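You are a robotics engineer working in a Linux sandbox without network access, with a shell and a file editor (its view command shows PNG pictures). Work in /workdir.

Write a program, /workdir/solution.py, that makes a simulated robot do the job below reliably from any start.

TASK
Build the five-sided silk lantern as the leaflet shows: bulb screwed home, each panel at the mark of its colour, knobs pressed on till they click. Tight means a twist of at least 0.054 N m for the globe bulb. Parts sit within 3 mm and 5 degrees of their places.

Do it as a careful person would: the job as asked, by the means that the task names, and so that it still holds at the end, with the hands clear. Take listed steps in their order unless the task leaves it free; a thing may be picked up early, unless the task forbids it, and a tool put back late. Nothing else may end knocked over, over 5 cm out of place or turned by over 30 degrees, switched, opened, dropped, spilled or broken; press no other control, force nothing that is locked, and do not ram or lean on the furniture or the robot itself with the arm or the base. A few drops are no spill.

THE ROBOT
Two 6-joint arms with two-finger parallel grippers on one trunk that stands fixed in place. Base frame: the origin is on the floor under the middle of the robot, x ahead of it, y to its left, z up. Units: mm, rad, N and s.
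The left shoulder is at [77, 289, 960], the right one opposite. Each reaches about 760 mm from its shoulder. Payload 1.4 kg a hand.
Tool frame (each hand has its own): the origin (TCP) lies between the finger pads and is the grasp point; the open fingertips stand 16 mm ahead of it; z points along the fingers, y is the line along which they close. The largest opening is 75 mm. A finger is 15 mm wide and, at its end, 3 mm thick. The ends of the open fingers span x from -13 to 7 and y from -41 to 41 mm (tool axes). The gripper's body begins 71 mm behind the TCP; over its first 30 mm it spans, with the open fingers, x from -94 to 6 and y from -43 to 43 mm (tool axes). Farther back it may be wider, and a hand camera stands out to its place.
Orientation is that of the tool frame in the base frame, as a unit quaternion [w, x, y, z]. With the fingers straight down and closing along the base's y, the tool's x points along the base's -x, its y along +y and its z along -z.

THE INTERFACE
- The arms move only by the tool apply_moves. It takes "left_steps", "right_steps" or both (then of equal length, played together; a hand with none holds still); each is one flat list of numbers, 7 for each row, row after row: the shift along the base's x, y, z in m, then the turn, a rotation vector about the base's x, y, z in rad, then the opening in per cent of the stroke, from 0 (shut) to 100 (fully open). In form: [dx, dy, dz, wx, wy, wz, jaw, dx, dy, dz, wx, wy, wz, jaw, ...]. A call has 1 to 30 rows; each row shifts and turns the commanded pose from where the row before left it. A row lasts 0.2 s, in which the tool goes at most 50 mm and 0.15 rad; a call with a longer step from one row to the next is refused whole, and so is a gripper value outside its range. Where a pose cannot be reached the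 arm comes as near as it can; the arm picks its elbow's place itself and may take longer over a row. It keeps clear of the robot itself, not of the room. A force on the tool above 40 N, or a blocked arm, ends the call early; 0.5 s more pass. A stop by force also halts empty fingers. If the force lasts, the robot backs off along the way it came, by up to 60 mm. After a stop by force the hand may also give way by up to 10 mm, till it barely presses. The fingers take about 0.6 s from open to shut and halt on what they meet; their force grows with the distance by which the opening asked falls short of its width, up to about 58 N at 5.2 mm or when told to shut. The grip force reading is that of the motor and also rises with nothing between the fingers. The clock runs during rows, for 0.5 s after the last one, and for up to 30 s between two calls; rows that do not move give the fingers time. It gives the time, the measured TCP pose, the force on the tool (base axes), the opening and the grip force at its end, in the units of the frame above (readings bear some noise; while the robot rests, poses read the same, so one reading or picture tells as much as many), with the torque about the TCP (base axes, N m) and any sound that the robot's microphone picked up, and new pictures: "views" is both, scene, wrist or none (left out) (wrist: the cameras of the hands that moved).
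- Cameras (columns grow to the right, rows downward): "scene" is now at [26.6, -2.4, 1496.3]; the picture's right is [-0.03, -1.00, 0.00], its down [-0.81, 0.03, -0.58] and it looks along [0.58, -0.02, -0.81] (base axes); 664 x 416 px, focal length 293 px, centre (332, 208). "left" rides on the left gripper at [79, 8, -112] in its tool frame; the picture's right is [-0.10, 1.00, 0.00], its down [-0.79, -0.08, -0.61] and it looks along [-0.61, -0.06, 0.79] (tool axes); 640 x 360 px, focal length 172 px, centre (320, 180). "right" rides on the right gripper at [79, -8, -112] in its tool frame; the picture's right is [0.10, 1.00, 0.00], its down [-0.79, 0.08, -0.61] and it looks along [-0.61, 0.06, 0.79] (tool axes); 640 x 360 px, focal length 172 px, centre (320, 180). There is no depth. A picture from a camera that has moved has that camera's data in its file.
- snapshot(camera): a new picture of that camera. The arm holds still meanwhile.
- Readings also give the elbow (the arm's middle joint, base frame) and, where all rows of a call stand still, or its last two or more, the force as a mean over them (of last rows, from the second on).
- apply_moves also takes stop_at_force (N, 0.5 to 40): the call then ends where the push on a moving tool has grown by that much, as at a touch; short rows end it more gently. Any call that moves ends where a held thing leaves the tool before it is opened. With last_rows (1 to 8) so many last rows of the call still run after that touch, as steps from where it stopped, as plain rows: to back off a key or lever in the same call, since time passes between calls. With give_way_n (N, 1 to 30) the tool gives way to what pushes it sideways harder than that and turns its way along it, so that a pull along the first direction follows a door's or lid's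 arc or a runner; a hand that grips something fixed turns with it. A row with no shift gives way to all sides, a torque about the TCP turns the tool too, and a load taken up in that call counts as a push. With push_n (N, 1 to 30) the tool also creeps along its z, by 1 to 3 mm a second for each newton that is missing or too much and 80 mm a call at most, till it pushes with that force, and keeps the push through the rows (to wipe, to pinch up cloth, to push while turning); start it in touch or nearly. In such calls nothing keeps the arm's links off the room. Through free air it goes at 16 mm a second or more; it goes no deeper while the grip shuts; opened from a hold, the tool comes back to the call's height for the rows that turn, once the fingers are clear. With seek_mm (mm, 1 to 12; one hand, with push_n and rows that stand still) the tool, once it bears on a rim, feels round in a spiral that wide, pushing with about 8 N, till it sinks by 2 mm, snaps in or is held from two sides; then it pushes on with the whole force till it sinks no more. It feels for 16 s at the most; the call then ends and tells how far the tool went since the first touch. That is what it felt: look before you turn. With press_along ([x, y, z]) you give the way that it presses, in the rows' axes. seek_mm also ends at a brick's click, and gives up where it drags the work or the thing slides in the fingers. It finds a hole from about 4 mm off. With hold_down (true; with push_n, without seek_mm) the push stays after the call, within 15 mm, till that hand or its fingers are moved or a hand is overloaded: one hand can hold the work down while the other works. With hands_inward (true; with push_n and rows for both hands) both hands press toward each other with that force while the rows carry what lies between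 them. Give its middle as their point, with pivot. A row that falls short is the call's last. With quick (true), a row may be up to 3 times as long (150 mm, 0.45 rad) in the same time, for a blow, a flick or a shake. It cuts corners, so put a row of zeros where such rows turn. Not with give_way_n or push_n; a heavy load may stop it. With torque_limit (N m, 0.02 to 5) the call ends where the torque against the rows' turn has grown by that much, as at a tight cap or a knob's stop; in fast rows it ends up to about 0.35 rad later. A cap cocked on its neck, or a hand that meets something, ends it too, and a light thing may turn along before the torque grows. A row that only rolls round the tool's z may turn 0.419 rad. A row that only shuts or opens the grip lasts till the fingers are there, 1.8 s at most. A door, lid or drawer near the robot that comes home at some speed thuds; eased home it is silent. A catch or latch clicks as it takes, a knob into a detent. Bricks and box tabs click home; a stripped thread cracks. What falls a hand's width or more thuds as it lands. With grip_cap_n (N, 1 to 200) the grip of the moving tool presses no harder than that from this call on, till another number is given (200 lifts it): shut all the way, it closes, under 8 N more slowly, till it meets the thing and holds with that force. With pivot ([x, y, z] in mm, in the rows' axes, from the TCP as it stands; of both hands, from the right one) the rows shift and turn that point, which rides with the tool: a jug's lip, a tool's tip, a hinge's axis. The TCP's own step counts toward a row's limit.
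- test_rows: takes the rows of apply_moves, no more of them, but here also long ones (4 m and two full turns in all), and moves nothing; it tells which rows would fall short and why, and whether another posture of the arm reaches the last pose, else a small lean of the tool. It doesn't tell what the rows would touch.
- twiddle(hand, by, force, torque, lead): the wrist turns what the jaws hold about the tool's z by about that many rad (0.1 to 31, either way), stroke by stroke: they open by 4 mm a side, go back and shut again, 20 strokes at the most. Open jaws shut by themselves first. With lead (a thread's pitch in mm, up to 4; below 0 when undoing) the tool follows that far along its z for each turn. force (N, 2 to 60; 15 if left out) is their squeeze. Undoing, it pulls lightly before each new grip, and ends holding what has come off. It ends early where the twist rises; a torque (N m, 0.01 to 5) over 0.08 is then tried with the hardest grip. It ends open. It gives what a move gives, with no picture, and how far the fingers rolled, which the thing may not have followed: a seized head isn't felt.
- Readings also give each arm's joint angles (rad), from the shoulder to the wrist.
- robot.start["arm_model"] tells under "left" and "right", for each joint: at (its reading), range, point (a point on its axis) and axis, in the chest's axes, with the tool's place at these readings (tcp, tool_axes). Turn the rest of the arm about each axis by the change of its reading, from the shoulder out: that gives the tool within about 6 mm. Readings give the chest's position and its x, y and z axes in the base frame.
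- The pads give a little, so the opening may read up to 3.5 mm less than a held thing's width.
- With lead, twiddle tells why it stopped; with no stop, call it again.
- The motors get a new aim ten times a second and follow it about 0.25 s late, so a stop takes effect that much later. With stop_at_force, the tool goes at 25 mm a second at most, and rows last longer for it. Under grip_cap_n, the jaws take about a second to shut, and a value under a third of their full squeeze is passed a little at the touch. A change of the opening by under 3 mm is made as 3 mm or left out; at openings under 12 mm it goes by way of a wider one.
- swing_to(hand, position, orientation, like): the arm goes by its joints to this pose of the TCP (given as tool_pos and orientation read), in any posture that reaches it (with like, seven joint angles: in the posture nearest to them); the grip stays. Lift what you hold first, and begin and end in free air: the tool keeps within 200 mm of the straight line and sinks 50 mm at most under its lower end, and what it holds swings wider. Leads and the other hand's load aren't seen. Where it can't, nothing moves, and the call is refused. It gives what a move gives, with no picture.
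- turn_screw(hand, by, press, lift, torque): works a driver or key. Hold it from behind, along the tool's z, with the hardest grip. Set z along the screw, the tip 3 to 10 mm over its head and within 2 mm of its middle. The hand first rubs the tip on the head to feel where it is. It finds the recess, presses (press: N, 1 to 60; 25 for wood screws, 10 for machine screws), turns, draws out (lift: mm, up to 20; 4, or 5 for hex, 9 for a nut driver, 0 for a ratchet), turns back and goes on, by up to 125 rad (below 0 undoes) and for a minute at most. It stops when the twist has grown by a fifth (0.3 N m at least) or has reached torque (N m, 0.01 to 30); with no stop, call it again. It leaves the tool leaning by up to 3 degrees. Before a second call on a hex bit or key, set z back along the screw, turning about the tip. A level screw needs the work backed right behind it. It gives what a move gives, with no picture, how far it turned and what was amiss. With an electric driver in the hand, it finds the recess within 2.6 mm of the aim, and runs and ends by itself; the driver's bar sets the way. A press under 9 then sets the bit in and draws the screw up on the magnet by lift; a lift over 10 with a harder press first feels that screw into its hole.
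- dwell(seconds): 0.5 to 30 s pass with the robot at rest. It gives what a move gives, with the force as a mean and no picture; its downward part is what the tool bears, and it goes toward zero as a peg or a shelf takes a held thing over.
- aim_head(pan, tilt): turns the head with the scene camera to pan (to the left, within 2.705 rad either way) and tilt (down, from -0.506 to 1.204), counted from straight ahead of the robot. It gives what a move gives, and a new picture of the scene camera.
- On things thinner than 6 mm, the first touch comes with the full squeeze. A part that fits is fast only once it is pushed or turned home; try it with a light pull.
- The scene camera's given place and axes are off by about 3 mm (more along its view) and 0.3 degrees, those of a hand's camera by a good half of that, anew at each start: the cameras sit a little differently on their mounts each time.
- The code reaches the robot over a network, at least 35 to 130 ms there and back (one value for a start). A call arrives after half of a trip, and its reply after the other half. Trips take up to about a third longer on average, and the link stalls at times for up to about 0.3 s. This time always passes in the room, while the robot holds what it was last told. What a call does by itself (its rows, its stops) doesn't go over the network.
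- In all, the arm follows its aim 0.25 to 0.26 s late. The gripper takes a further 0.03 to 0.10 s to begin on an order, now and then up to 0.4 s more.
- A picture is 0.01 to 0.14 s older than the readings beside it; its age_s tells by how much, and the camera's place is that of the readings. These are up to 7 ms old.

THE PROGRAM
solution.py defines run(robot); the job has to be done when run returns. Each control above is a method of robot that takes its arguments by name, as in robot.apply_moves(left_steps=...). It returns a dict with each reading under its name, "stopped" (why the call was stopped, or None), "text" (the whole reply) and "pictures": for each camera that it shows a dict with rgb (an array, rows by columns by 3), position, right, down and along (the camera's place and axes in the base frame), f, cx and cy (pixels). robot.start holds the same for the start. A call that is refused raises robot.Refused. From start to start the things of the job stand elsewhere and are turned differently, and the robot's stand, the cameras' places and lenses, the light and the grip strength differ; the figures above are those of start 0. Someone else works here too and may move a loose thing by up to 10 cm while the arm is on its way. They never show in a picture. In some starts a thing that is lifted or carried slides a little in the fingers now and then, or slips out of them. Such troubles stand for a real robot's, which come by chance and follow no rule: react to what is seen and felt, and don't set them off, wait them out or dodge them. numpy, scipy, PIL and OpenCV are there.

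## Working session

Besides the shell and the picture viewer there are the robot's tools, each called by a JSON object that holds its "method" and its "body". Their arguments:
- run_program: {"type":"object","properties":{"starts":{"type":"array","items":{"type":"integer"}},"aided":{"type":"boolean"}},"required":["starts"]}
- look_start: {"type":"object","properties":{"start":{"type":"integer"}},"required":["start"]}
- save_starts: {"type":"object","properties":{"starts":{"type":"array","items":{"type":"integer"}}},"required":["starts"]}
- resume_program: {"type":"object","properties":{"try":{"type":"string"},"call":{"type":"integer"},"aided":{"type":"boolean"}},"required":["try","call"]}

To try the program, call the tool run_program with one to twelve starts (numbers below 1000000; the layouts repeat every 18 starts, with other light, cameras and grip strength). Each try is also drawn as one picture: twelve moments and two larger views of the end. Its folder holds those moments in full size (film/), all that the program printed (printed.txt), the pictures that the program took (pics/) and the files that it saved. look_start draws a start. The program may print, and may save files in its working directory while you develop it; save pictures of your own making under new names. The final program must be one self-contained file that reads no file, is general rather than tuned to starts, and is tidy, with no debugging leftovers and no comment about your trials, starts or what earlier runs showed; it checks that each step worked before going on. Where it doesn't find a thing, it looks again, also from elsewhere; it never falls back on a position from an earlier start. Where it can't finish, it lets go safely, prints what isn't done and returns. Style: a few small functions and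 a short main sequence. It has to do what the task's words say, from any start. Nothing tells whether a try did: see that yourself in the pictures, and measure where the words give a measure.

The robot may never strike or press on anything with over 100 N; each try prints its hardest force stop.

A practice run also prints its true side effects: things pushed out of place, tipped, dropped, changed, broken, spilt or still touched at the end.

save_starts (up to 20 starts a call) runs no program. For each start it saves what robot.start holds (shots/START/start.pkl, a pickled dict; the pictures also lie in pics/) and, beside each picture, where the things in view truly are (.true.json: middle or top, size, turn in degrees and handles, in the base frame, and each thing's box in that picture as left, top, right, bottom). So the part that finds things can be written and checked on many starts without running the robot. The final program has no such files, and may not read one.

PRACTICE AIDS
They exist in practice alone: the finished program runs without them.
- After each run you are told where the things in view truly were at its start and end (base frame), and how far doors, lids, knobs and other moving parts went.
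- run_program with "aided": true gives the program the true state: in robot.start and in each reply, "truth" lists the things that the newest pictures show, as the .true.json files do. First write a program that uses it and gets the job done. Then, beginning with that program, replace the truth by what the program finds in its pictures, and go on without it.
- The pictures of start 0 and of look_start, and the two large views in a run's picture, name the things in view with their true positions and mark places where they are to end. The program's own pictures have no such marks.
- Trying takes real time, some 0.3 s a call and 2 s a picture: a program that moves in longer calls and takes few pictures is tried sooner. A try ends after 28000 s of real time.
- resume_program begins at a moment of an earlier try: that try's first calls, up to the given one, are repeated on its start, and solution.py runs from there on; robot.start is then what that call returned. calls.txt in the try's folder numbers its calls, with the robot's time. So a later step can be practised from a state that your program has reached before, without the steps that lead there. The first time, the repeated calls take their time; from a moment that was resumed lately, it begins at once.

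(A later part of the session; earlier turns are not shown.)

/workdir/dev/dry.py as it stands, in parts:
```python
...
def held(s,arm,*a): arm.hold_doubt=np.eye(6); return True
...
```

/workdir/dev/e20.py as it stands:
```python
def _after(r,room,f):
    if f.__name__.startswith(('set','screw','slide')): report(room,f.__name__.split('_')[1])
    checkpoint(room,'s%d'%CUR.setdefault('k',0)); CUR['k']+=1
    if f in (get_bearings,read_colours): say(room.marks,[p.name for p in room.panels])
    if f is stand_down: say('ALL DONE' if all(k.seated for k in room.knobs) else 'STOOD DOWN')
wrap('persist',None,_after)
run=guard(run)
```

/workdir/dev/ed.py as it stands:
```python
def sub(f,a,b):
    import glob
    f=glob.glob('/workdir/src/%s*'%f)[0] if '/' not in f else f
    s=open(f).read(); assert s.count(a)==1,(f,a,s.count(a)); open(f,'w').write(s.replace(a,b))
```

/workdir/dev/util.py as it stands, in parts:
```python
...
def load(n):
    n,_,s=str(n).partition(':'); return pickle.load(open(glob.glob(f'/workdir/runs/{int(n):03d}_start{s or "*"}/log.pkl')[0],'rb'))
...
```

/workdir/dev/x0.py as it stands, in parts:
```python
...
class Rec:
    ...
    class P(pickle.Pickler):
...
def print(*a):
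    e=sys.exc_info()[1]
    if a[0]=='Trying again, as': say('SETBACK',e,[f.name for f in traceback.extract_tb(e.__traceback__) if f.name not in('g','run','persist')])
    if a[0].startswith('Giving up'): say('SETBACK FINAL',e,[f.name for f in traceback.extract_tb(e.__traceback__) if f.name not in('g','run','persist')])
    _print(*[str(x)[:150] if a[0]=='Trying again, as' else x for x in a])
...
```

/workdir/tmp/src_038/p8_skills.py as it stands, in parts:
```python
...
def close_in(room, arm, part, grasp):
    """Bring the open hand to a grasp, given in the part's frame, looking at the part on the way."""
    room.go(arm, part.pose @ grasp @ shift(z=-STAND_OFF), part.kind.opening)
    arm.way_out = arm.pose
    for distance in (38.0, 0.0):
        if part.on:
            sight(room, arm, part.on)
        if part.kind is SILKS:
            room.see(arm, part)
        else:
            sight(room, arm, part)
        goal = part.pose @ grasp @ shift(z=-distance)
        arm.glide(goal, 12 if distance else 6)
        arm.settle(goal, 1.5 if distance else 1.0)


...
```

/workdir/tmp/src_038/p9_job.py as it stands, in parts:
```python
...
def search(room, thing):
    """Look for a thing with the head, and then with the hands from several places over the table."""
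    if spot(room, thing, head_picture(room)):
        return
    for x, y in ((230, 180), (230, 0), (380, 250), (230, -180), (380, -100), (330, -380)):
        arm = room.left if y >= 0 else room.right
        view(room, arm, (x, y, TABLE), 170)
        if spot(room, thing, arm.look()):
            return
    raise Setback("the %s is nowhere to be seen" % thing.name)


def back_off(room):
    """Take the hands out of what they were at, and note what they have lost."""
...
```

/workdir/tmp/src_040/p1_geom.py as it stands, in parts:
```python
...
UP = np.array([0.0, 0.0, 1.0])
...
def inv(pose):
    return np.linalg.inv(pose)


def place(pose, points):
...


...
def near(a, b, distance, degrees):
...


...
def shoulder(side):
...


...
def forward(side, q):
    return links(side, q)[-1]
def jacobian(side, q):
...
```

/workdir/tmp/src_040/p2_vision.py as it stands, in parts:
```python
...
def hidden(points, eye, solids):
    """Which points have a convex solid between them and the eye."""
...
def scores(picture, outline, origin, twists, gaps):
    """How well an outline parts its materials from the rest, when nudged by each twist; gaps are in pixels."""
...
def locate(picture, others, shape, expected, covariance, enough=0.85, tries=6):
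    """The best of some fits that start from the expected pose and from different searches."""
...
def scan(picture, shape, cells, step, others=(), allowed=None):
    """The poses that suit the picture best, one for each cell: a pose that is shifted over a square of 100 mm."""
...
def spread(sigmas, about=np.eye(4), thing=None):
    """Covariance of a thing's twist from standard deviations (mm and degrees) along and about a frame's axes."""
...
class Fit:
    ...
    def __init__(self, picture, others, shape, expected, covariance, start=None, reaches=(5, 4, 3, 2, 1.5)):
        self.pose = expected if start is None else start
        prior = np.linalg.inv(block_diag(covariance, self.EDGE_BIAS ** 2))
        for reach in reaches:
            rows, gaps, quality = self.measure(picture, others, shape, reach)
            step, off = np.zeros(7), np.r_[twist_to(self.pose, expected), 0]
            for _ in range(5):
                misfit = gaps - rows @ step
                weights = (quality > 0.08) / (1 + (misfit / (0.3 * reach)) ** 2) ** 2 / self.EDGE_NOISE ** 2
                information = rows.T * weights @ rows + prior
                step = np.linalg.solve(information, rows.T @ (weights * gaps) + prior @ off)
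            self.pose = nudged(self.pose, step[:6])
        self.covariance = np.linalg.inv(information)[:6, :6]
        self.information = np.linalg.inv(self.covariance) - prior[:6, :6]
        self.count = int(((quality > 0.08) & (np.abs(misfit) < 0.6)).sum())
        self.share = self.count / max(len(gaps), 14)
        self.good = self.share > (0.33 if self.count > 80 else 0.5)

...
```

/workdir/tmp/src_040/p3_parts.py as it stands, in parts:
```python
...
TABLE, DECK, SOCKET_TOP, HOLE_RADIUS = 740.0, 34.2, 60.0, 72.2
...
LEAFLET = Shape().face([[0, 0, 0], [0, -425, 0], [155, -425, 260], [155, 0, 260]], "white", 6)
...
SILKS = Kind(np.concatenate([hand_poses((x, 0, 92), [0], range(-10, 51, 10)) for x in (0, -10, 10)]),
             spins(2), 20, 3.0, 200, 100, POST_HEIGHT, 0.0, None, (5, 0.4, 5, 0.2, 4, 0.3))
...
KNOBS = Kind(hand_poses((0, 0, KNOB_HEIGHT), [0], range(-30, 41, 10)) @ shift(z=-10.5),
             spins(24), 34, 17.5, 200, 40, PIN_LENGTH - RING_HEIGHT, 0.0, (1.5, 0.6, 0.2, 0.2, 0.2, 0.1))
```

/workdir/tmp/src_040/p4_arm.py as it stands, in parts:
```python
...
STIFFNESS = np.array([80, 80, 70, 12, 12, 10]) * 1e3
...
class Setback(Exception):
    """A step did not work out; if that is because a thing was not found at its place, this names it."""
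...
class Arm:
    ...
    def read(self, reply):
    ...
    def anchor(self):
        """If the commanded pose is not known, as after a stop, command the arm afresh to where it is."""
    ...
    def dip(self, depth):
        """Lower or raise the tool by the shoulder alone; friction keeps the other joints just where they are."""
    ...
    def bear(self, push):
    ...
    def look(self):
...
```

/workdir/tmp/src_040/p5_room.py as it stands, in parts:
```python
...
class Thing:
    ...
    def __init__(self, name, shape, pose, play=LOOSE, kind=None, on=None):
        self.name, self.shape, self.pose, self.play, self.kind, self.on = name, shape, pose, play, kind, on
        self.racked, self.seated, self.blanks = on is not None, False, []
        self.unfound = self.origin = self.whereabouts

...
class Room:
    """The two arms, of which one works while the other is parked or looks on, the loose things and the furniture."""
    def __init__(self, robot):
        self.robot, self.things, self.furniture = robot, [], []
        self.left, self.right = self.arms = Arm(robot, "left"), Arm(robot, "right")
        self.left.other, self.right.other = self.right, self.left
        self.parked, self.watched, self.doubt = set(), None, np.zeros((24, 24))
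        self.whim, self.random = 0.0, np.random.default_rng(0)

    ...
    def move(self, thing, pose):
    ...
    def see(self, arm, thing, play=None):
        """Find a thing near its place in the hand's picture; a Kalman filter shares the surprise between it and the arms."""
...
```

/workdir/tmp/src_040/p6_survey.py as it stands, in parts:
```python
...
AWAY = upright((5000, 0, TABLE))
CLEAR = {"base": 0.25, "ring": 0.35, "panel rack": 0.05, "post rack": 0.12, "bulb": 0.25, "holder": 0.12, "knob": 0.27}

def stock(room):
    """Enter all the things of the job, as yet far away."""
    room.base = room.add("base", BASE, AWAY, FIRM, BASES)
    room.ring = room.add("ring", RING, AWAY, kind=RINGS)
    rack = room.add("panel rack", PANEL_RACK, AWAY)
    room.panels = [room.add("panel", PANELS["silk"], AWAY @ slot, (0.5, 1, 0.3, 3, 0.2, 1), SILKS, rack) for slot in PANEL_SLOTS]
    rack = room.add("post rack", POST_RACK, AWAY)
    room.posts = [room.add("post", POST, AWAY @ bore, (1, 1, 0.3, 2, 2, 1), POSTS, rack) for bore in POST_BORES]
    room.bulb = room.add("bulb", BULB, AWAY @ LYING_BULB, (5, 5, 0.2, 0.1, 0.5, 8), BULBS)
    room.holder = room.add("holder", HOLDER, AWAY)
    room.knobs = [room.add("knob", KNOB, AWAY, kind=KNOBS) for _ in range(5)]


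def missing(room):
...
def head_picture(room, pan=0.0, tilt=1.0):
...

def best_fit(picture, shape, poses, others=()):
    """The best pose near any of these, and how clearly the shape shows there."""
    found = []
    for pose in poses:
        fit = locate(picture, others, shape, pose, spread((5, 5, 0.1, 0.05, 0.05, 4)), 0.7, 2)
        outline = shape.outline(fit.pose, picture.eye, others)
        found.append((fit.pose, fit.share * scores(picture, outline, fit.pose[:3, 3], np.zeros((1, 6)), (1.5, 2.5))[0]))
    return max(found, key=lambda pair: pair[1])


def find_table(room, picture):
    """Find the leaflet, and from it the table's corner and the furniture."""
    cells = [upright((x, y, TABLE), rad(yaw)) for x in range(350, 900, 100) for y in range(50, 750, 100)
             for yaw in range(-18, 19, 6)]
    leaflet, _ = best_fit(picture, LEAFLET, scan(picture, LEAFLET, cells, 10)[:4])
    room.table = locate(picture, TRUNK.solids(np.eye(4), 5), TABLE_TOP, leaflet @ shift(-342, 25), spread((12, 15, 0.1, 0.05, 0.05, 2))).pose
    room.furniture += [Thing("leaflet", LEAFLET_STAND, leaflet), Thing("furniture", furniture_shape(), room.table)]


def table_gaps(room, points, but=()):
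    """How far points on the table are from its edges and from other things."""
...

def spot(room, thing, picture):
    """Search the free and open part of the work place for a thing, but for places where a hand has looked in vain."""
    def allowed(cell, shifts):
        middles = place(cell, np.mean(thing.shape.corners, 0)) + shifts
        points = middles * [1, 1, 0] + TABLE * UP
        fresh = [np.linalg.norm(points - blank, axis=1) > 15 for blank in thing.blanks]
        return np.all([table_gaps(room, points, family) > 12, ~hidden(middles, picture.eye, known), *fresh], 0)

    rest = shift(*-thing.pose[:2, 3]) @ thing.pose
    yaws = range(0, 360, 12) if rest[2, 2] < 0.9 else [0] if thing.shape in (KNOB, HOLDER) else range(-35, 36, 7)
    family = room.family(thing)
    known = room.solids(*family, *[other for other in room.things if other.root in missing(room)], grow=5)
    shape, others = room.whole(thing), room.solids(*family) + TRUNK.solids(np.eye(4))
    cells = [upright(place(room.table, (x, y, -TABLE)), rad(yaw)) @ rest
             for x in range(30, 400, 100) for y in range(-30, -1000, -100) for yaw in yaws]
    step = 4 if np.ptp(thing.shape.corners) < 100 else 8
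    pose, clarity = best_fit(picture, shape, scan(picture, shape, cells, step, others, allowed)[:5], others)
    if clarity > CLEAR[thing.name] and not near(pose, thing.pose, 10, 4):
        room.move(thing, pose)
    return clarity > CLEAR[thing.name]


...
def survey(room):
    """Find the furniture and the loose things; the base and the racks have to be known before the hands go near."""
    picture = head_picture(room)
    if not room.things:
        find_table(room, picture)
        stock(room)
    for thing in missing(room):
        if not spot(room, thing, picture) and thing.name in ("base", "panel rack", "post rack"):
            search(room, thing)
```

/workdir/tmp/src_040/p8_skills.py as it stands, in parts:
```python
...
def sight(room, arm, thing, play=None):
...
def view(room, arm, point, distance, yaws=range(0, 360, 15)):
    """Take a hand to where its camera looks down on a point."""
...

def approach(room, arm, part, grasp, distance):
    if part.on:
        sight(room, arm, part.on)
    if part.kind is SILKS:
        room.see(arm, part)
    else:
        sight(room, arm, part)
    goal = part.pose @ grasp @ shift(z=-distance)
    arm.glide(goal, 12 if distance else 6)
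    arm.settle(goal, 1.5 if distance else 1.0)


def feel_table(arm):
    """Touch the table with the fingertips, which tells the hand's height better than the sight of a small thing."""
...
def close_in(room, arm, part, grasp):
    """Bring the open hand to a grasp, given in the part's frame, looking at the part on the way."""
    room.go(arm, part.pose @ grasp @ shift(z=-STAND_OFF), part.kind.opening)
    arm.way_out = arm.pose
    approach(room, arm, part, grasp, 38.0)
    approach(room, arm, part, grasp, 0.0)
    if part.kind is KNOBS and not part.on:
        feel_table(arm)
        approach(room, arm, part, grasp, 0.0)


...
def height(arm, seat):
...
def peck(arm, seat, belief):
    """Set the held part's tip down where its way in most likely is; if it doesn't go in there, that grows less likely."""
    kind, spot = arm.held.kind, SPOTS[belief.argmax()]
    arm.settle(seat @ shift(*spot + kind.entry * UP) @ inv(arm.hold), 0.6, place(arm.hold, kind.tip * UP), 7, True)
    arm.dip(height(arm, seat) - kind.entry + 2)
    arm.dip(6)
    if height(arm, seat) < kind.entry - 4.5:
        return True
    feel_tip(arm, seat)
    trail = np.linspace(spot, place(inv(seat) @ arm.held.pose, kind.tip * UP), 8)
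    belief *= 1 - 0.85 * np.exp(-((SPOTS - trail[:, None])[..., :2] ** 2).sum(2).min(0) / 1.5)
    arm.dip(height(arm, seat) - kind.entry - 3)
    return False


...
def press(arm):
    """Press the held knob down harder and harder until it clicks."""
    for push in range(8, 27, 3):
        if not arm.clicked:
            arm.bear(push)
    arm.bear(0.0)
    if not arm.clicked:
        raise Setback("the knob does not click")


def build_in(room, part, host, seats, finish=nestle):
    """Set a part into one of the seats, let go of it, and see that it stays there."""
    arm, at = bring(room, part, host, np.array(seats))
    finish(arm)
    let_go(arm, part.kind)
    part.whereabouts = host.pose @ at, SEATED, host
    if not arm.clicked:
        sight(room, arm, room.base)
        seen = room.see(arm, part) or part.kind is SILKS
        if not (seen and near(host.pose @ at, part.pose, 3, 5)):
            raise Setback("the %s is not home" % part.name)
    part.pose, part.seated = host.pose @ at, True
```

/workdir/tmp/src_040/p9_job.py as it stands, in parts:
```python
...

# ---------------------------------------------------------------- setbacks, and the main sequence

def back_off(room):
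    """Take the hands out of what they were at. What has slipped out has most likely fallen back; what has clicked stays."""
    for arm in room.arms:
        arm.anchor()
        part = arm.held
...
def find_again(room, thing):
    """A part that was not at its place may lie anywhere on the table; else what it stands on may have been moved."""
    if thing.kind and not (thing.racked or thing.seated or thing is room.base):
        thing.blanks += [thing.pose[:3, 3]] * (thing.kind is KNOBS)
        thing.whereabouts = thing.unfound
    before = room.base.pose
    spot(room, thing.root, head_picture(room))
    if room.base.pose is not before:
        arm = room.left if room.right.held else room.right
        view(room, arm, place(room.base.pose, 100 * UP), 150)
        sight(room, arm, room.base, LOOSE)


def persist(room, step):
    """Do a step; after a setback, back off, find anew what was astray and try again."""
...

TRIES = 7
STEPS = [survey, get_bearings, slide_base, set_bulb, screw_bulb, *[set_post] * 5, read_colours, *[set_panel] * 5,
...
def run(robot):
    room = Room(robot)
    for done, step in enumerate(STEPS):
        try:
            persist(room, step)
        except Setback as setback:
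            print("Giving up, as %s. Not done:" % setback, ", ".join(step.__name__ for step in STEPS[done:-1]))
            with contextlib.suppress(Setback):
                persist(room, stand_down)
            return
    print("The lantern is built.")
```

```bash
cd /workdir/dev; awk '($1>=40 && $1<100)' ../runs/040_start9/say.txt | cut -c1-170; echo; awk '($1>=300 && $1<320) || ($1>505 && $1<600)' ../runs/040_start10/say.txt | cut -c1-190
```

```text
41     l held bulb 42/0.74 [-3.1 -0.6 3.5 0.7 -5.4 -0.2] 
43   witness at [-12.8 -207.9 122.1] lean 9
44     l see base 232/0.94 [-0.6 -3.7 3.9 -0.8 -0.4 0.3] 
44     l held bulb 41/0.73 [-1.2 -0.3 0.2 0.2 -0.6 -0.1] 
45     r see base 331/0.83 [-1.3 -4.2 -3.5 -0.6 0.4 0.2] 
45     r held bulb 33/0.51 [-46.5 -19.7 -68.1 21.0 14.7 20.2] 
47    glide [-3.1 -1.7 11.8 -0.3 0.8 0.1] F [0.6 -0.2 1.0] o 39.3
48     l see base 234/0.91 [-1.0 -0.6 -1.3 0.1 0.0 -0.0] 
48     l held bulb 16/0.30 [-5.2 0.6 1.0 -0.2 -2.1 0.2] BAD
48     l held bulb 19/0.37 [-1.8 -0.2 -2.1 0.0 1.8 -0.4] BAD
49     r see base 290/0.77 [3.2 -0.3 1.4 0.0 -0.3 -0.6] 
49     r held bulb 43/0.69 [-46.7 -13.6 -48.2 22.2 8.0 18.6] 
56    settle [3.0 1.2 22.2 0.3 -0.8 0.0] F [0.9 0.3 1.1] o 39.3
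57    dip [-1.3 -0.3 6.6 -0.2 0.8 0.0] F [0.2 -0.8 1.2] o 39.3
58    dip [-0.5 -0.1 2.0 -0.3 0.9 0.0] F [-0.8 -0.7 1.2] o 39.3
59    glide [0.5 -0.5 1.9 -0.2 -0.1 -0.1] F [-5.7 -0.0 7.9] o 39.3
60    bear [0.3 -0.8 0.9 -0.1 -0.2 -0.2] F [-6.1 -0.6 11.2] o 39.3
61    bear [0.7 -1.1 1.8 -0.1 -0.3 -0.3] F [-5.6 -0.7 6.4] o 39.3
62     l see base 229/0.83 [-1.6 -0.4 -0.1 0.0 0.0 -0.1] 
62     l held bulb 18/0.34 [3.8 -1.3 -1.6 0.2 2.3 0.0] BAD
62     l held bulb 20/0.37 [8.0 -2.3 -6.8 0.7 8.1 -1.4] BAD
63     r see base 298/0.80 [0.1 0.4 -0.1 -0.0 -0.0 -0.1] 
63     r held bulb 29/0.76 [-40.2 -11.2 -31.3 22.6 4.9 19.0] 
66     l see base 292/0.77 [1.3 0.4 0.6 -0.1 -0.1 0.1] 
66     l see bulb 28/0.49 [-0.1 -0.1 0.7 0.0 -0.0 -0.0] BAD
66 SETBACK the bulb is not home ['set_bulb', 'build_in']
66 TAKE bulb right cost 0.2 lean 0 0 [399.0 -84.9 791.5]
69     r see base 346/0.94 [-5.1 3.8 0.2 0.1 0.0 -0.2] 
69     r see bulb 60/0.98 [0.5 -1.2 -0.5 -1.4 -0.6 -0.0] 
71     r see base 331/0.89 [-0.5 -0.0 0.1 0.0 0.1 0.3] 
71     r see bulb 51/0.84 [0.4 -0.8 -0.2 -0.8 -0.4 -0.0] 
76   gripped 39.5 [0.9 0.0 -0.9 0.0 0.1 -0.0] F [-0.6 0.1 1.8]
78     r held bulb 39/0.65 [-0.7 0.1 -0.0 0.1 -0.7 0.0] 
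80   witness at [-182.4 88.5 124.3] lean 19
81     r see base 252/0.98 [-0.1 0.8 -0.5 0.0 -0.0 -0.2] 
81     r held bulb 28/0.47 [2.8 -0.2 -0.6 0.1 3.5 0.0] BAD
82     l see base 331/0.84 [-1.0 4.3 -2.9 0.6 0.3 -0.1] 
82     l held bulb 46/0.75 [-2.6 -2.5 -89.8 0.4 -2.7 14.9] 
84    glide [1.3 1.5 15.1 0.5 -0.4 0.1] F [-0.7 0.4 0.6] o 39.5
85     r see base 255/0.98 [-0.3 0.3 -0.5 0.0 0.1 0.1] 
85     r held bulb 24/0.39 [1.5 0.6 0.1 -0.1 0.4 0.0] BAD
86     l see base 308/0.84 [0.9 -0.5 0.3 -0.0 -0.1 0.2] 
86     l held bulb 53/0.90 [0.3 1.9 -67.2 -0.8 -1.8 15.0] 
91    settle [0.6 1.3 13.1 0.4 -0.2 -0.0] F [0.1 -0.9 0.1] o 39.5
92    dip [-0.4 -2.0 6.3 -0.7 0.1 -0.0] F [0.6 -0.7 1.3] o 39.5
93    dip [0.4 -1.8 1.0 -1.0 -0.1 -0.2] F [0.1 -0.3 1.9] o 39.5
94    glide [0.9 -0.2 1.4 -0.3 -0.2 -0.2] F [1.0 4.0 3.1] o 39.5
95    bear [1.1 -0.5 0.9 -0.2 -0.3 -0.1] F [0.6 3.4 4.4] o 39.5
96    bear [0.8 -0.6 1.5 -0.2 -0.2 -0.1] F [-0.3 0.6 -0.3] o 39.5
97     r see base 268/0.96 [-0.5 0.3 0.9 0.0 0.0 0.1] 
97     r held bulb 25/0.40 [2.2 0.5 0.1 -0.1 1.2 -0.0] BAD
98     l see base 287/0.83 [-0.2 0.1 -0.1 0.0 -0.0 -0.0] 
98     l held bulb 32/0.82 [2.1 -0.4 -52.4 -0.4 -1.5 15.1] 

300    bear [-0.2 1.3 1.2 0.2 -0.0 -0.0] F [-0.5 0.2 2.0] o 21.4
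303     r see base 501/0.74 [1.0 -0.3 -1.0 -0.1 -0.1 0.0] 
303     r see post 76/0.70 [0.2 0.6 0.0 0.3 -0.0 0.1] 
303    truth post [21.7 67.6 92.0] y72 t0; post [71.2 -0.1 92.0] y0 t0; post [-58.2 41.3 92.0] y144 t0; post [22.4 -68.1 92.0] y-73 t0;
304 CHECKPOINT s8
304 TAKE post right cost 0.1 lean 0 0 [478.6 -340.4 758.8]
306     r see post rack 269/0.90 [0.3 0.6 1.0 -0.1 0.1 0.8] 
306     r see post 95/0.81 [-0.4 1.7 -0.1 0.9 0.2 -0.5] 
308     r see post rack 261/0.90 [0.3 -0.5 0.5 -0.1 -0.0 0.2] 
308     r see post 103/0.89 [-0.3 1.6 -0.1 0.6 0.1 0.2] 
310   gripped 21.8 [0.6 0.0 0.6 0.0 0.3 0.0] F [-0.9 -0.1 1.9]
312     r held post 112/0.79 [3.9 0.6 0.0 -0.4 1.6 1.0] 
312 NOWAY [-0.4 31.6 79.9 66.3 88.5 -97.0] [55.4 11.7 105.4 58.9 88.6 -63.9] leeway 0.51 [19.7 26.0]
312 SETBACK no way for the right arm ['set_post', 'build_in', 'bring', 'put', 'go', 'travel', 'travel']
312     r held post 116/0.82 [-0.0 0.2 0.1 -0.2 -0.5 0.6] 
314     r see base 633/0.77 [-0.5 0.8 0.6 0.3 0.2 -0.4] 
314     r held post 110/0.77 [-0.6 -0.3 0.1 0.3 -0.1 -0.8] 
318    glide [-0.3 -1.2 19.2 -0.1 0.0 0.0] F [0.3 -0.2 -0.2] o 21.8
319     r see base 572/0.70 [-0.5 -0.2 -0.4 0.0 0.1 0.0] 
319     r held post 110/0.77 [-0.1 0.0 0.0 0.0 -0.1 -0.8] 
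507     l see ring 266/0.92 [1.0 0.3 -0.8 0.6 0.2 -0.8] 
512     l see ring 269/0.94 [0.3 -1.7 0.2 -0.1 -0.0 -0.1] 
515   gripped 34.0 [-0.8 0.0 -1.7 -0.0 -0.4 -0.0] F [0.3 0.7 2.3]
517     l held ring 231/0.86 [0.3 -0.2 -0.7 0.1 0.2 0.1] 
518   [apply_moves] stopped in row 5 (left hand): the held thing left the tool; the commanded pose is now the measured one stopped in row 5 (left hand): the held thing left the tool; the com
518 SETBACK the left arm was stopped: stopped in row 5 (left hand): the held thing left the tool; the commanded pose is now the measured one ['set_ring', 'build_in', 'bring', 'put', 'go', 't
522 TAKE ring left cost 0.5 lean 20 20 [458.4 237.2 740.1]
524     l see ring 63/0.17 [0.5 -6.3 -7.3 -0.2 0.5 -1.4] BAD
524 SETBACK the ring is not where it was ['set_ring', 'build_in', 'bring', 'take', 'close_in', 'approach', 'sight']
528   spot ring True [467.4 198.1 740.1] 0.77
528 TAKE ring left cost 0.6 lean 20 20 [467.4 198.1 740.1]
530     l see ring 297/0.95 [1.7 -0.8 0.6 -0.2 -0.0 -0.3] 
532     l see ring 315/0.93 [0.5 -1.6 0.4 0.0 -0.1 -0.2] 
534   gripped 33.7 [-0.7 0.0 0.1 -0.0 -0.2 -0.0] F [-1.5 0.6 0.7]
536     l held ring 268/0.92 [0.8 -1.1 -0.2 0.0 0.2 0.1] 
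538     l see base 187/0.75 [-1.3 -2.9 2.2 -1.2 0.2 -0.7] 
538     l held ring 237/0.81 [-0.0 -0.0 -0.0 -0.1 -0.1 0.1] 
540    glide [0.6 1.2 19.9 0.1 -0.6 -0.4] F [-2.5 0.1 -0.3] o 33.7
541     l see base 136/0.69 [0.5 -0.2 1.3 -0.2 0.0 0.3] 
541     l held ring 235/0.81 [0.0 -0.0 -0.1 -0.0 -0.0 -0.0] 
545    settle [0.1 -0.3 19.2 0.1 -0.4 0.1] F [-1.6 -0.0 -1.3] o 33.7
546    dip [-1.5 -0.6 17.4 0.1 -0.2 0.2] F [0.2 0.2 1.5] o 33.7
548    dip [-4.0 -0.8 16.7 0.1 0.1 0.2] F [2.0 0.6 4.3] o 33.7
551    dip [-2.1 -0.4 19.1 0.5 -0.0 -0.0] F [-0.7 0.2 0.4] o 33.7
552    glide [2.9 -0.4 22.3 0.5 -0.6 0.0] F [-0.7 -0.7 -1.9] o 33.7
553     l see base 153/0.74 [0.2 -0.2 0.8 -0.1 -0.1 -0.1] 
553     l held ring 229/0.78 [-0.1 0.6 1.2 -0.5 -0.1 -0.0] 
560    settle [1.3 -1.0 22.2 0.0 -0.0 0.1] F [-1.7 -0.2 -0.6] o 33.7
561    dip [1.8 -1.1 16.3 0.1 -0.8 0.1] F [1.9 -0.0 0.3] o 33.7
563    dip [-0.7 -1.2 10.1 0.1 -1.0 0.1] F [0.8 -0.0 1.5] o 33.7
564    glide [-1.9 -1.4 5.3 -0.2 0.7 0.1] F [-0.8 -0.1 3.1] o 33.7
565    glide [-1.6 -0.6 4.9 -0.2 0.7 -0.0] F [1.1 -0.1 7.7] o 33.7
566    bear [-1.6 -0.6 4.7 -0.3 0.7 -0.1] F [1.2 -0.0 7.7] o 33.7
567    bear [-1.9 -0.3 5.1 -0.2 0.8 -0.1] F [0.9 -0.2 5.5] o 33.7
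570     l see base 367/0.55 [0.5 0.8 0.4 0.1 0.2 0.0] 
570     l see ring 292/0.92 [0.1 -0.8 6.2 -7.3 0.3 -0.0] 
570 SETBACK the ring is not home ['set_ring', 'build_in']
570 TAKE ring left cost 0.7 lean 25 20 [340.0 -51.4 891.5]
572     l see base 466/0.75 [-1.1 -0.9 1.5 0.1 0.2 0.3] 
572     l see ring 306/0.86 [0.2 -0.0 -0.1 -0.1 -0.2 0.0] 
574     l see base 415/0.78 [-0.6 0.2 -0.1 0.1 0.0 -0.0] 
574     l see ring 264/0.90 [0.1 0.0 0.0 0.0 -0.1 0.0] 
580   gripped 34.0 [-2.0 0.0 -1.0 -0.0 -0.4 -0.0] F [-0.3 0.1 0.8]
582     l held ring 266/0.90 [0.3 -1.1 0.1 0.3 -0.1 0.0] 
584     l see base 186/0.66 [1.7 -1.4 -2.1 -0.1 -0.3 -0.1] 
584     l held ring 271/0.92 [0.0 -0.1 -0.0 0.0 0.0 -0.0] 
586    glide [0.3 -1.4 20.7 -0.5 -0.1 -0.0] F [-0.6 2.5 0.1] o 34.0
587     l see base 132/0.59 [-0.5 -0.4 0.5 -0.0 -0.0 -0.1] 
587     l held ring 272/0.93 [-0.0 0.0 -0.0 -0.0 -0.1 -0.0] 
594    settle [0.0 -0.9 19.6 -0.4 -0.1 0.0] F [-1.2 2.1 -1.1] o 34.0
596    dip [-0.1 -1.4 16.7 -0.8 -0.2 0.1] F [0.6 0.3 -0.2] o 34.0
597    dip [0.2 -2.5 10.5 -1.6 -0.4 0.1] F [-0.0 -2.0 0.4] o 34.0
598    glide [-0.5 0.2 -0.1 -0.1 -0.0 0.2] F [-0.7 1.6 2.1] o 34.0
599    bear [-0.3 -0.8 -0.6 -0.1 0.0 0.1] F [-0.4 1.9 2.3] o 34.0
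```

```bash
cd /workdir/dev; grep -h " see " ../runs/03[2-9]*/say.txt ../runs/040*/say.txt | awk '{ for(i=4;i<=NF;i++) if ($i ~ /^[0-9]+\/[0-9.]+$/) {split($i,a,"/"); if (a[2]<0.52 && a[1]<=80) print $4, $5 ~ /\// ? "" : $5, a[1], a[2]} }' | sort | awk '{printf "%s | ", $0}'; cat dry.py
```

```text
base  62 0.22 | base  67 0.24 | base  68 0.24 | base  70 0.17 | base  71 0.26 | base  72 0.17 | base  73 0.26 | base  73 0.26 | base  78 0.23 | base  79 0.28 | blue panel 0 0.00 | blue panel 10 0.50 | blue panel 10 0.50 | blue panel 16 0.23 | blue panel 18 0.22 | blue panel 19 0.28 | blue panel 20 0.25 | blue panel 21 0.31 | blue panel 22 0.32 | blue panel 22 0.47 | blue panel 23 0.33 | blue panel 23 0.34 | blue panel 23 0.34 | blue panel 23 0.34 | blue panel 24 0.34 | blue panel 24 0.35 | blue panel 24 0.36 | blue panel 24 0.36 | blue panel 24 0.36 | blue panel 25 0.38 | blue panel 26 0.38 | blue panel 26 0.39 | blue panel 26 0.46 | blue panel 27 0.39 | blue panel 27 0.39 | blue panel 27 0.40 | blue panel 27 0.40 | blue panel 27 0.40 | blue panel 28 0.41 | blue panel 30 0.45 | blue panel 31 0.45 | blue panel 34 0.49 | blue panel 35 0.42 | blue panel 9 0.45 | blue panel 9 0.45 | blue panel 9 0.45 | blue panel 9 0.45 | blue panel 9 0.45 | bulb  14 0.45 | bulb  28 0.49 | bulb  4 0.10 | bulb  4 0.10 | bulb  7 0.17 | bulb  8 0.15 | green panel 30 0.45 | green panel 33 0.49 | green panel 33 0.49 | green panel 34 0.49 | green panel 35 0.30 | green panel 35 0.51 | green panel 44 0.38 | green panel 66 0.48 | knob  0 0.00 | knob  0 0.00 | knob  13 0.30 | knob  18 0.41 | knob  19 0.42 | knob  19 0.43 | knob  21 0.48 | knob  22 0.49 | knob  22 0.49 | knob  22 0.50 | panel  11 0.24 | panel  18 0.27 | panel  18 0.43 | panel  2 0.04 | panel  21 0.50 | panel  22 0.51 | panel  27 0.47 | panel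  28 0.51 | panel  31 0.46 | panel  31 0.46 | purple panel 1 0.07 | purple panel 18 0.24 | purple panel 18 0.27 | purple panel 19 0.27 | purple panel 2 0.14 | purple panel 21 0.30 | purple panel 21 0.31 | purple panel 23 0.32 | purple panel 23 0.33 | purple panel 23 0.34 | purple panel 26 0.37 | purple panel 26 0.38 | purple panel 27 0.40 | purple panel 28 0.25 | purple panel 29 0.42 | purple panel 29 0.42 | purple panel 34 0.51 | purple panel 6 0.09 | purple panel 6 0.09 | red panel 2 0.14 | ring  31 0.11 | ring  43 0.19 | ring  43 0.19 | ring  50 0.23 | ring  63 0.17 | yellow panel 24 0.51 | yellow panel 32 0.43 | yellow panel 33 0.48 | yellow panel 44 0.51 | yellow panel 47 0.45 | # dry.py S..: whole job on an ideal kinematic robot, vision stubbed; checks logic and planning
from a33 import *
import util,traceback
class Dry:
    Refused=KeyError
    def __init__(s,room,start):
        s.room,s.start,s.n,s.turns=room,start,0,0; s.q={}; s.cmd={}; s.op={'left':75.,'right':75.}; s.worst=(99,'')
        for a in room.arms: s.q[a.name]=a.q.copy(); s.cmd[a.name]=forward(a.side,a.q)
    def reply(s,**more):
        s.n+=1; r=dict(stopped=None,text='',heard='snap' if any(a.held and a.held.name=='knob' and a.push>5 for a in s.room.arms) else None,pictures=s.start['pictures'])
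        for a in s.room.arms:
            q=s.q[a.name]; r.update({a.name+'_joint angles':np.insert(q,2,0),a.name+'_tool_pos':forward(a.side,q)[:3,3],a.name+'_opening':s.op[a.name],a.name+'_wrist_force':[0,0,0],a.name+'_wrist_torque':[0,0,.2*(s.turns>4)]})
        return r
    def apply_moves(s,**k):
        for a in s.room.arms:
            for row in np.reshape(k.get(a.name+'_steps',[]),(-1,7)):
                s.cmd[a.name]=nudged(s.cmd[a.name],row[:6]*[1e3,1e3,1e3,1,1,1]); aim=inverse(a.side,s.cmd[a.name])
                s.q[a.name]=np.clip(s.q[a.name],aim-.8*SLACK[1],aim-.8*SLACK[0]); s.op[a.name]=row[6]*.75
                if row[6]==0:
                    t=min((t for t in s.room.things if t.kind),key=lambda t:t.shape.distance(t.pose,(a.pose@shift(z=8))[None,:3,3])[0]) if not a.held else a.held
                    s.op[a.name]=t.kind.width
        if k.get('grip_cap_n')==8: s.turns+=1
        return s.reply()
    def swing_to(s,hand,like,**k):
        a=getattr(s.room,hand); s.q[hand]=np.delete(like,2); s.cmd[hand]=forward(a.side,s.q[hand]); return s.reply()
    def snapshot(s,**k): return s.reply()
    def aim_head(s,**k): return s.reply()
def desc(m):
    l=lambda P: '%d'%round(math.degrees(math.acos(np.clip(-(P@m.grasp)[2,2],-1,1))))
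    return '%s%.1f(%s>%s)'%(m.arm.name[0],m.cost,l(m.start),l(m.end))
def held(s,arm,*a): arm.hold_doubt=np.eye(6); return True
util.feel_table=lambda a: None; Arm.calibrate=lambda s: None; Room.see=lambda *a,**k: True; Room.see_held=held
_take=util.take; OUT=[]
def take(room,part,m): OUT.append(part.name[:2]+':'+desc(m)); _take(room,part,m)
util.take=take
if __name__=='__main__':
  for s in map(int,sys.argv[1:]):
    t=time.time(); room=saved_room(s); marks=room.marks; names=[p.name.split()[0] for p in room.panels]; d=Dry(room,room.robot.start); room.robot=room.left.robot=room.right.robot=d; room.parked=set(); OUT.clear()
    for p in room.panels: p.play=(0.5,1,0.3,3,0.2,1)
    ans=[marks,names]; util.matched=lambda v: ans.pop(0)
    for f in STEPS[1:]:
        try: f(room)
        except Setback as e: OUT.append('!!%s %s'%(e,[f.name for f in traceback.extract_tb(e.__traceback__)][1:])); break
    print(s,*OUT,'calls',d.n,'%ds'%(time.time()-t),flush=True)
```

```bash
cd /workdir/dev; cat > a76.py <<'E'
from util import *
for run in sys.argv[1:]:
  for d in sorted(glob.glob('/workdir/runs/%03d_start*'%int(run))):
    L=pickle.load(open(d+'/log.pkl','rb')); out=[]
    for r in L:
        f=r.get('follow')
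        if f and f['held']=='knob' and f['push']>7 and ('snap' in str(r.get('heard')) or r.get('stopped')):
            s=1 if f['arm']=='left' else -1; P=forward(s,f['q']); 
            give=-jacobian(s,f['q'])[2]/STIFFNESS
            A=forward(s,f['q']+f['push']*give)
            out.append('%s%d F%.0f lead%.0f r%.0f%s'%(f['arm'][0],f['push'],f['force'][2],np.linalg.norm((A-P)[:3,3]),np.linalg.norm((P[:3,3]-shoulder(s))[:2]),' STOP' if r.get('stopped') else ''))
    print(d[-10:],' | '.join(out))
E
python a76.py 36 37 38 39 40; grep -l "was blocked" ../runs/*/say.txt; grep -h "was blocked" ../runs/0[23]*/say.txt | grep -v SETBACK | cut -c1-100
```

```text
036_start2 
036_start3 
036_start6 
037_start2 
037_start3 
037_start6 
38_start10 l16 F15 lead40 r371 | r16 F17 lead41 r315
038_start2 r16 F18 lead33 r270
038_start3 
038_start6 
39_start10 
039_start2 r14 F14 lead21 r261
039_start3 r14 F11 lead35 r272 | r20 F17 lead36 r256 | r17 F17 lead47 r336 | r20 F16 lead64 r355 | l20 F18 lead107 r518
039_start6 
040_start0 l17 F15 lead74 r485 | l17 F17 lead78 r498 | r17 F15 lead38 r353 | l17 F14 lead132 r582 STOP
40_start10 l17 F15 lead42 r374 | l17 F15 lead50 r419 | r17 F16 lead44 r330 | r17 F16 lead64 r410 | r17 F17 lead66 r450
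040_start2 r17 F15 lead33 r261 | r17 F16 lead36 r280 | r17 F16 lead44 r341 | r17 F17 lead53 r363 | l17 F16 lead111 r529
040_start6 r14 F17 lead33 r278 | l17 F16 lead53 r430 | r17 F15 lead45 r250 | r17 F15 lead59 r356 | r17 F17 lead48 r393
040_start7 l17 F15 lead71 r475 | l14 F16 lead55 r445 | r14 F15 lead71 r420 | r14 F15 lead37 r335 | r17 F17 lead66 r450
040_start9 l17 F16 lead55 r442 | r17 F15 lead45 r336 | r17 F16 lead48 r342 | l20 F17 lead111 r510 | l17 F15 lead127 r572
../runs/040_start0/say.txt
```

```bash
cd /workdir/dev; cat > t.py <<'E'
from ed import sub
sub('p2', 'self.good = self.share > (0.33 if self.count > 80 else 0.5)', 'self.good = self.share > (0.33 if self.count > 80 else 0.4)')
sub('p5', '''        self.racked, self.seated, self.blanks = on is not None, False, []
''', '''        self.racked, self.seated = on is not None, False
''')
sub('p5', '''        self.robot, self.things, self.furniture = robot, [], []
''', '''        self.robot, self.things, self.furniture, self.blanks = robot, [], [], []
''')
sub('p6', '''def best_fit(picture, shape, poses, others=()):
    """The best pose near any of these, and how clearly the shape shows there."""
    found = []
    for pose in poses:
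        fit = locate(picture, others, shape, pose, spread((5, 5, 0.1, 0.05, 0.05, 4)), 0.7, 2)
        outline = shape.outline(fit.pose, picture.eye, others)
        found.append((fit.pose, fit.share * scores(picture, outline, fit.pose[:3, 3], np.zeros((1, 6)), (1.5, 2.5))[0]))
    return max(found, key=lambda pair: pair[1])
''', '''def best_fit(picture, shape, poses, others=(), blanks=()):
    """The best pose near any of these, and how clearly the shape shows there; places that drew a blank count for less."""
    found = [Find(0.0, AWAY)]
    for pose in poses:
        fit = locate(picture, others, shape, pose, spread((5, 5, 0.1, 0.05, 0.05, 4)), 0.7, 2)
        outline = shape.outline(fit.pose, picture.eye, others)
        clarity = fit.share * scores(picture, outline, fit.pose[:3, 3], np.zeros((1, 6)), (1.5, 2.5))[0]
        found.append(Find(clarity * 0.7 ** sum(near(fit.pose, blank, 12, 360) for blank in blanks), fit.pose))
    return max(found, key=lambda find: find.clarity)
''')
sub('p6', '''

def stock(room):''', '''Find = namedtuple("Find", "clarity pose")


def stock(room):''')
sub('p6', "leaflet, _ = best_fit(picture, LEAFLET, scan(picture, LEAFLET, cells, 10)[:4])", "leaflet = best_fit(picture, LEAFLET, scan(picture, LEAFLET, cells, 10)[:4]).pose")
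sub('p6', '''def spot(room, thing, picture):
    """Search the free and open part of the work place for a thing, but for places where a hand has looked in vain."""
    def allowed(cell, shifts):
        middles = place(cell, np.mean(thing.shape.corners, 0)) + shifts
        points = middles * [1, 1, 0] + TABLE * UP
        fresh = [np.linalg.norm(points - blank, axis=1) > 15 for blank in thing.blanks]
        return np.all([table_gaps(room, points, family) > 12, ~hidden(middles, picture.eye, known), *fresh], 0)
''', '''def spot(room, thing, picture):
    """Search the free and open part of the work place for a thing."""
    def allowed(cell, shifts):
        middles = place(cell, np.mean(thing.shape.corners, 0)) + shifts
        return (table_gaps(room, middles * [1, 1, 0] + TABLE * UP, family) > 12) & ~hidden(middles, picture.eye, known)
''')
sub('p6', '''    pose, clarity = best_fit(picture, shape, scan(picture, shape, cells, step, others, allowed)[:5], others)
    if clarity > CLEAR[thing.name] and not near(pose, thing.pose, 10, 4):
        room.move(thing, pose)
    return clarity > CLEAR[thing.name]
''', '''    return best_fit(picture, shape, scan(picture, shape, cells, step, others, allowed)[:5], others, room.blanks)


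def believe(room, thing, find, caution=1.0):
    """Take a find for the thing's place if it is clear enough."""
    clear = find.clarity > caution * CLEAR[thing.name]
    if clear and not near(find.pose, thing.pose, 10, 4):
        room.move(thing, find.pose)
    return clear
''')
sub('p6', 'if not spot(room, thing, picture) and thing.name in', 'if not believe(room, thing, spot(room, thing, picture)) and thing.name in')
sub('p8', '''    """Look for a thing with the head, and then with the hands from several places over the table."""
    if spot(room, thing, head_picture(room)):
        return
    for x, y in ((230, 180), (230, 0), (380, 250), (230, -180), (380, -100), (330, -380)):
        arm = room.left if y >= 0 else room.right
        with contextlib.suppress(Setback):
            view(room, arm, (x, y, TABLE), 170)
        if spot(room, thing, arm.look()):
            return
    thing.blanks.clear()
    raise Setback("the %s is nowhere to be seen" % thing.name)
''', '''    """Look for a thing with the head and, until it shows beyond doubt, with the hands from several places."""
    finds = [spot(room, thing, head_picture(room))]
    for x, y in ((230, 180), (230, 0), (380, 250), (230, -180), (380, -100), (330, -380)):
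        if believe(room, thing, finds[-1], WARY):
            return
        arm = room.left if y >= 0 else room.right
        with contextlib.suppress(Setback):
            view(room, arm, (x, y, TABLE), 170)
        finds.append(spot(room, thing, arm.look()))
    if not believe(room, thing, max(finds, key=lambda find: find.clarity)):
        room.blanks.clear()
        raise Setback("the %s is nowhere to be seen" % thing.name)
''')
sub('p6', '''Find = namedtuple''', '''WARY = 1.5
Find = namedtuple''')
sub('p8', '''def approach(room, arm, part, grasp, distance):
    if part.on:
        sight(room, arm, part.on)
    if part.kind is SILKS:
        room.see(arm, part)
    else:
        sight(room, arm, part)
''', '''def approach(room, arm, part, grasp, distance, must_see):
    if part.on:
        sight(room, arm, part.on)
    if must_see:
        sight(room, arm, part)
    else:
        room.see(arm, part)
''')
sub('p8', '''    approach(room, arm, part, grasp, 38.0)
    approach(room, arm, part, grasp, 0.0)
    if part.kind is KNOBS and not part.on:
        feel_table(arm)
        approach(room, arm, part, grasp, 0.0)
''', '''    for distance in (38.0, 0.0):
        approach(room, arm, part, grasp, distance, must_see=part.kind is not SILKS)
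    if part.kind is KNOBS and not part.on:
        feel_table(arm)
        approach(room, arm, part, grasp, 0.0, must_see=False)
''')
sub('p8', '''    arm.dip(height(arm, seat) - kind.entry + 2)
    arm.dip(6)
''', '''    arm.dip(height(arm, seat) - kind.entry + 2)
    landing = place(inv(seat) @ arm.held.pose, kind.tip * UP)
    arm.dip(6)
''')
sub('p8', 'trail = np.linspace(spot, place(', 'trail = np.linspace(landing, place(')
sub('p8', '''    for push in range(8, 27, 3):
        if not arm.clicked:
            arm.bear(push)
    arm.bear(0.0)
    if not arm.clicked:
        raise Setback("the knob does not click")
''', '''    with contextlib.suppress(Setback):
        for push in range(8, 27, 3):
            if not arm.clicked:
                arm.bear(push)
    arm.anchor()
    arm.bear(0.0)
''')
sub('p8', '''    """Press the held knob down harder and harder until it clicks."""''', '''    """Press the held knob down harder and harder, until it clicks or the arm can do no more."""''')
sub('p8', '''        if not (seen and near(host.pose @ at, part.pose, 3, 5)):''', '''        if part.kind is KNOBS or not (seen and near(host.pose @ at, part.pose, 3, 5)):''')
sub('p9', '''        thing.blanks += [thing.pose[:3, 3]] * (thing.kind is KNOBS)
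        thing.whereabouts = thing.unfound
    before = room.base.pose
    spot(room, thing.root, head_picture(room))
''', '''        room.blanks += [thing.pose] * (thing.kind is KNOBS)
        thing.whereabouts = thing.unfound
    before, root = room.base.pose, thing.root
    believe(room, root, spot(room, root, head_picture(room)), WARY if root in missing(room) else 1.0)
''')
s=open('../src/p9_job.py').read()
i=s.index('TRIES = 7')
s=s[:i]+'''JOB = {"finding the parts": [survey, get_bearings],
       "placing the base": [slide_base],
       "screwing in the bulb": [set_bulb, screw_bulb],
       "setting the posts": [set_post] * 5,
       "setting the panels": [read_colours] + [set_panel] * 5,
       "setting the ring": [set_ring],
       "pressing on the knobs": [set_knob] * 5}


def run(robot):
    room, to_do = Room(robot), list(JOB)
    try:
        for task, steps in JOB.items():
            for step in steps:
                persist(room, step)
            to_do.remove(task)
        print("The lantern is built.")
    except Setback as setback:
        print("Giving up, as %s. Not done: %s." % (setback, ", ".join(to_do)))
    with contextlib.suppress(Setback):
        persist(room, stand_down)
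'''
s=s.replace('''main sequence

def back_off''','''main sequence

TRIES = 8


def back_off''')
open('../src/p9_job.py','w').write(s)
E
python t.py
sed -i "s/^wrap('spot',.*/wrap('spot',None,lambda r,room,thing,pic: say('  spot',thing.name,fmt(r.pose[:3,3]),'%.2f'%r.clarity))/; /^wrap('best_fit'/d" e20.py
sed -i "s/for f in STEPS\[1:\]:/for f in sum(JOB.values(),[])[1:]+[stand_down]:/; s/^util.feel_table=lambda a: None;/util.feel_table=lambda a: None; Arm.bear=lambda s,p: setattr(s,'clicked',s.clicked or p>5);/" dry.py
cat a33.py | head -30; cat a72.py
```

```text
from util import *
import util
class Fake:
    Refused=Exception
    def __init__(s,f):
        s.L=pickle.load(open(f,'rb')); s.start=s.L[0]; s.r=next(r for r in s.L if r['call']=='aim_head')
    def aim_head(s,**k): return s.r
def fake_room(f):
    room=Room(Fake(f)); room.parked={'left','right'}; return room
def saved_room(s):
    room=fake_room(f'/workdir/runs/021_start{s}/log.pkl'); d=pickle.load(open(f'/workdir/tmp/room{s}.pkl','rb')); room.leaflet=d['leaflet']; room.table=d['table']; room.furniture+=[Thing('leaflet',LEAFLET_STAND,room.leaflet),Thing("furniture", furniture_shape(), room.table)]; stock(room)
    for t,(n,P) in zip(room.things,d['things']):
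        t.name,t.pose=n,P
        if n.endswith(' panel'): t.shape=PANELS[n.split()[0]]
    room.marks=d['marks']; return room
if __name__=='__main__':
  ims=[]; _bf=util.best_fit
  def bf(*a,**k):
    f=_bf(*a,**k); sh.append('%.2f'%(f[1])); return f
  util.best_fit=bf
  for s in map(int,sys.argv[2:]):
    room=fake_room(glob.glob(f'/workdir/runs/{int(sys.argv[1]):03d}_start{s}/log.pkl')[0]); t=time.time(); sh=[]; survey(room); T=room.robot.r['truth']
    room.leaflet=room.furniture[1].pose; pickle.dump(dict(leaflet=room.leaflet,table=room.table,things=[(t.name,t.pose) for t in room.things],marks=room.marks),open(f'/workdir/tmp/room{s}.pkl','wb'))
    out=[]
    for th in room.things:
        c={'base':[10.13,0,30],'ring':[0,0,5],'bulb':[0,0,32.5],'post':[0,0,58],'knob':[0,0,10]}.get(th.name,[0,0,55])
        key=th.name.split()[0] if 'rack' not in th.name else 'xx'; tt=[x for x in T if key in x['name'] and (key!='bulb' or 'globe' in x['name'])]
        if tt and key not in('post','knob','ring'):
            d=min(np.linalg.norm(place(th.pose@r,np.array(c,float))[:2]-x['centre'][:2]) for x in tt for r in (spins(5) if key=='base' else spins(1))); out.append('%s%.0f'%(key[0:2],d))
    tb=truth_base([x for x in T if 'base' in x['name']][0]); k0=round((heading(tb[:3,0])-heading(room.base.pose[:3,0]))/FIFTH)
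from a33 import *
# re-survey, keep marks/panel names of the old saved rooms
np.set_printoptions(precision=0)
_bf=util.best_fit; sh=[]
def bf(*a,**k):
    f=_bf(*a,**k); sh.append('%.2f'%(f[1])); return f
util.best_fit=bf; util.search=lambda *a: None
for s in map(int,sys.argv[2:]):
    old=pickle.load(open(f'/workdir/tmp/room{s}.pkl','rb')); room=fake_room(f'/workdir/runs/021_start{s}/log.pkl'); t=time.time(); sh.clear(); [a.read(room.robot.r) for a in room.arms]; survey(room); T=room.robot.r['truth']
    names=[n for n,_ in old['things']]
    dev=['%s%.0f'%(th.name[:2],np.linalg.norm(th.pose[:2,3]-P[:2,3])) for th,(n,P) in zip(room.things,old['things']) if th.on is None and th.name!='knob' and np.linalg.norm(th.pose[:2,3]-P[:2,3])>4]
    print(s,' '.join(sh),*dev,*[k.pose[:2,3] for k in room.knobs],'%.0fs'%(time.time()-t),flush=True)
    if sys.argv[1]=='save':
        k0=round((heading(old['things'][0][1][:3,0])-heading(room.base.pose[:3,0]))/FIFTH)
        pickle.dump(dict(leaflet=room.furniture[0].pose,table=room.table,things=[(n,t.pose) for n,t in zip(names,room.things)],marks=[old['marks'][(k-k0)%5] for k in range(5)]),open(f'/workdir/tmp/room{s}.pkl','wb'))
```

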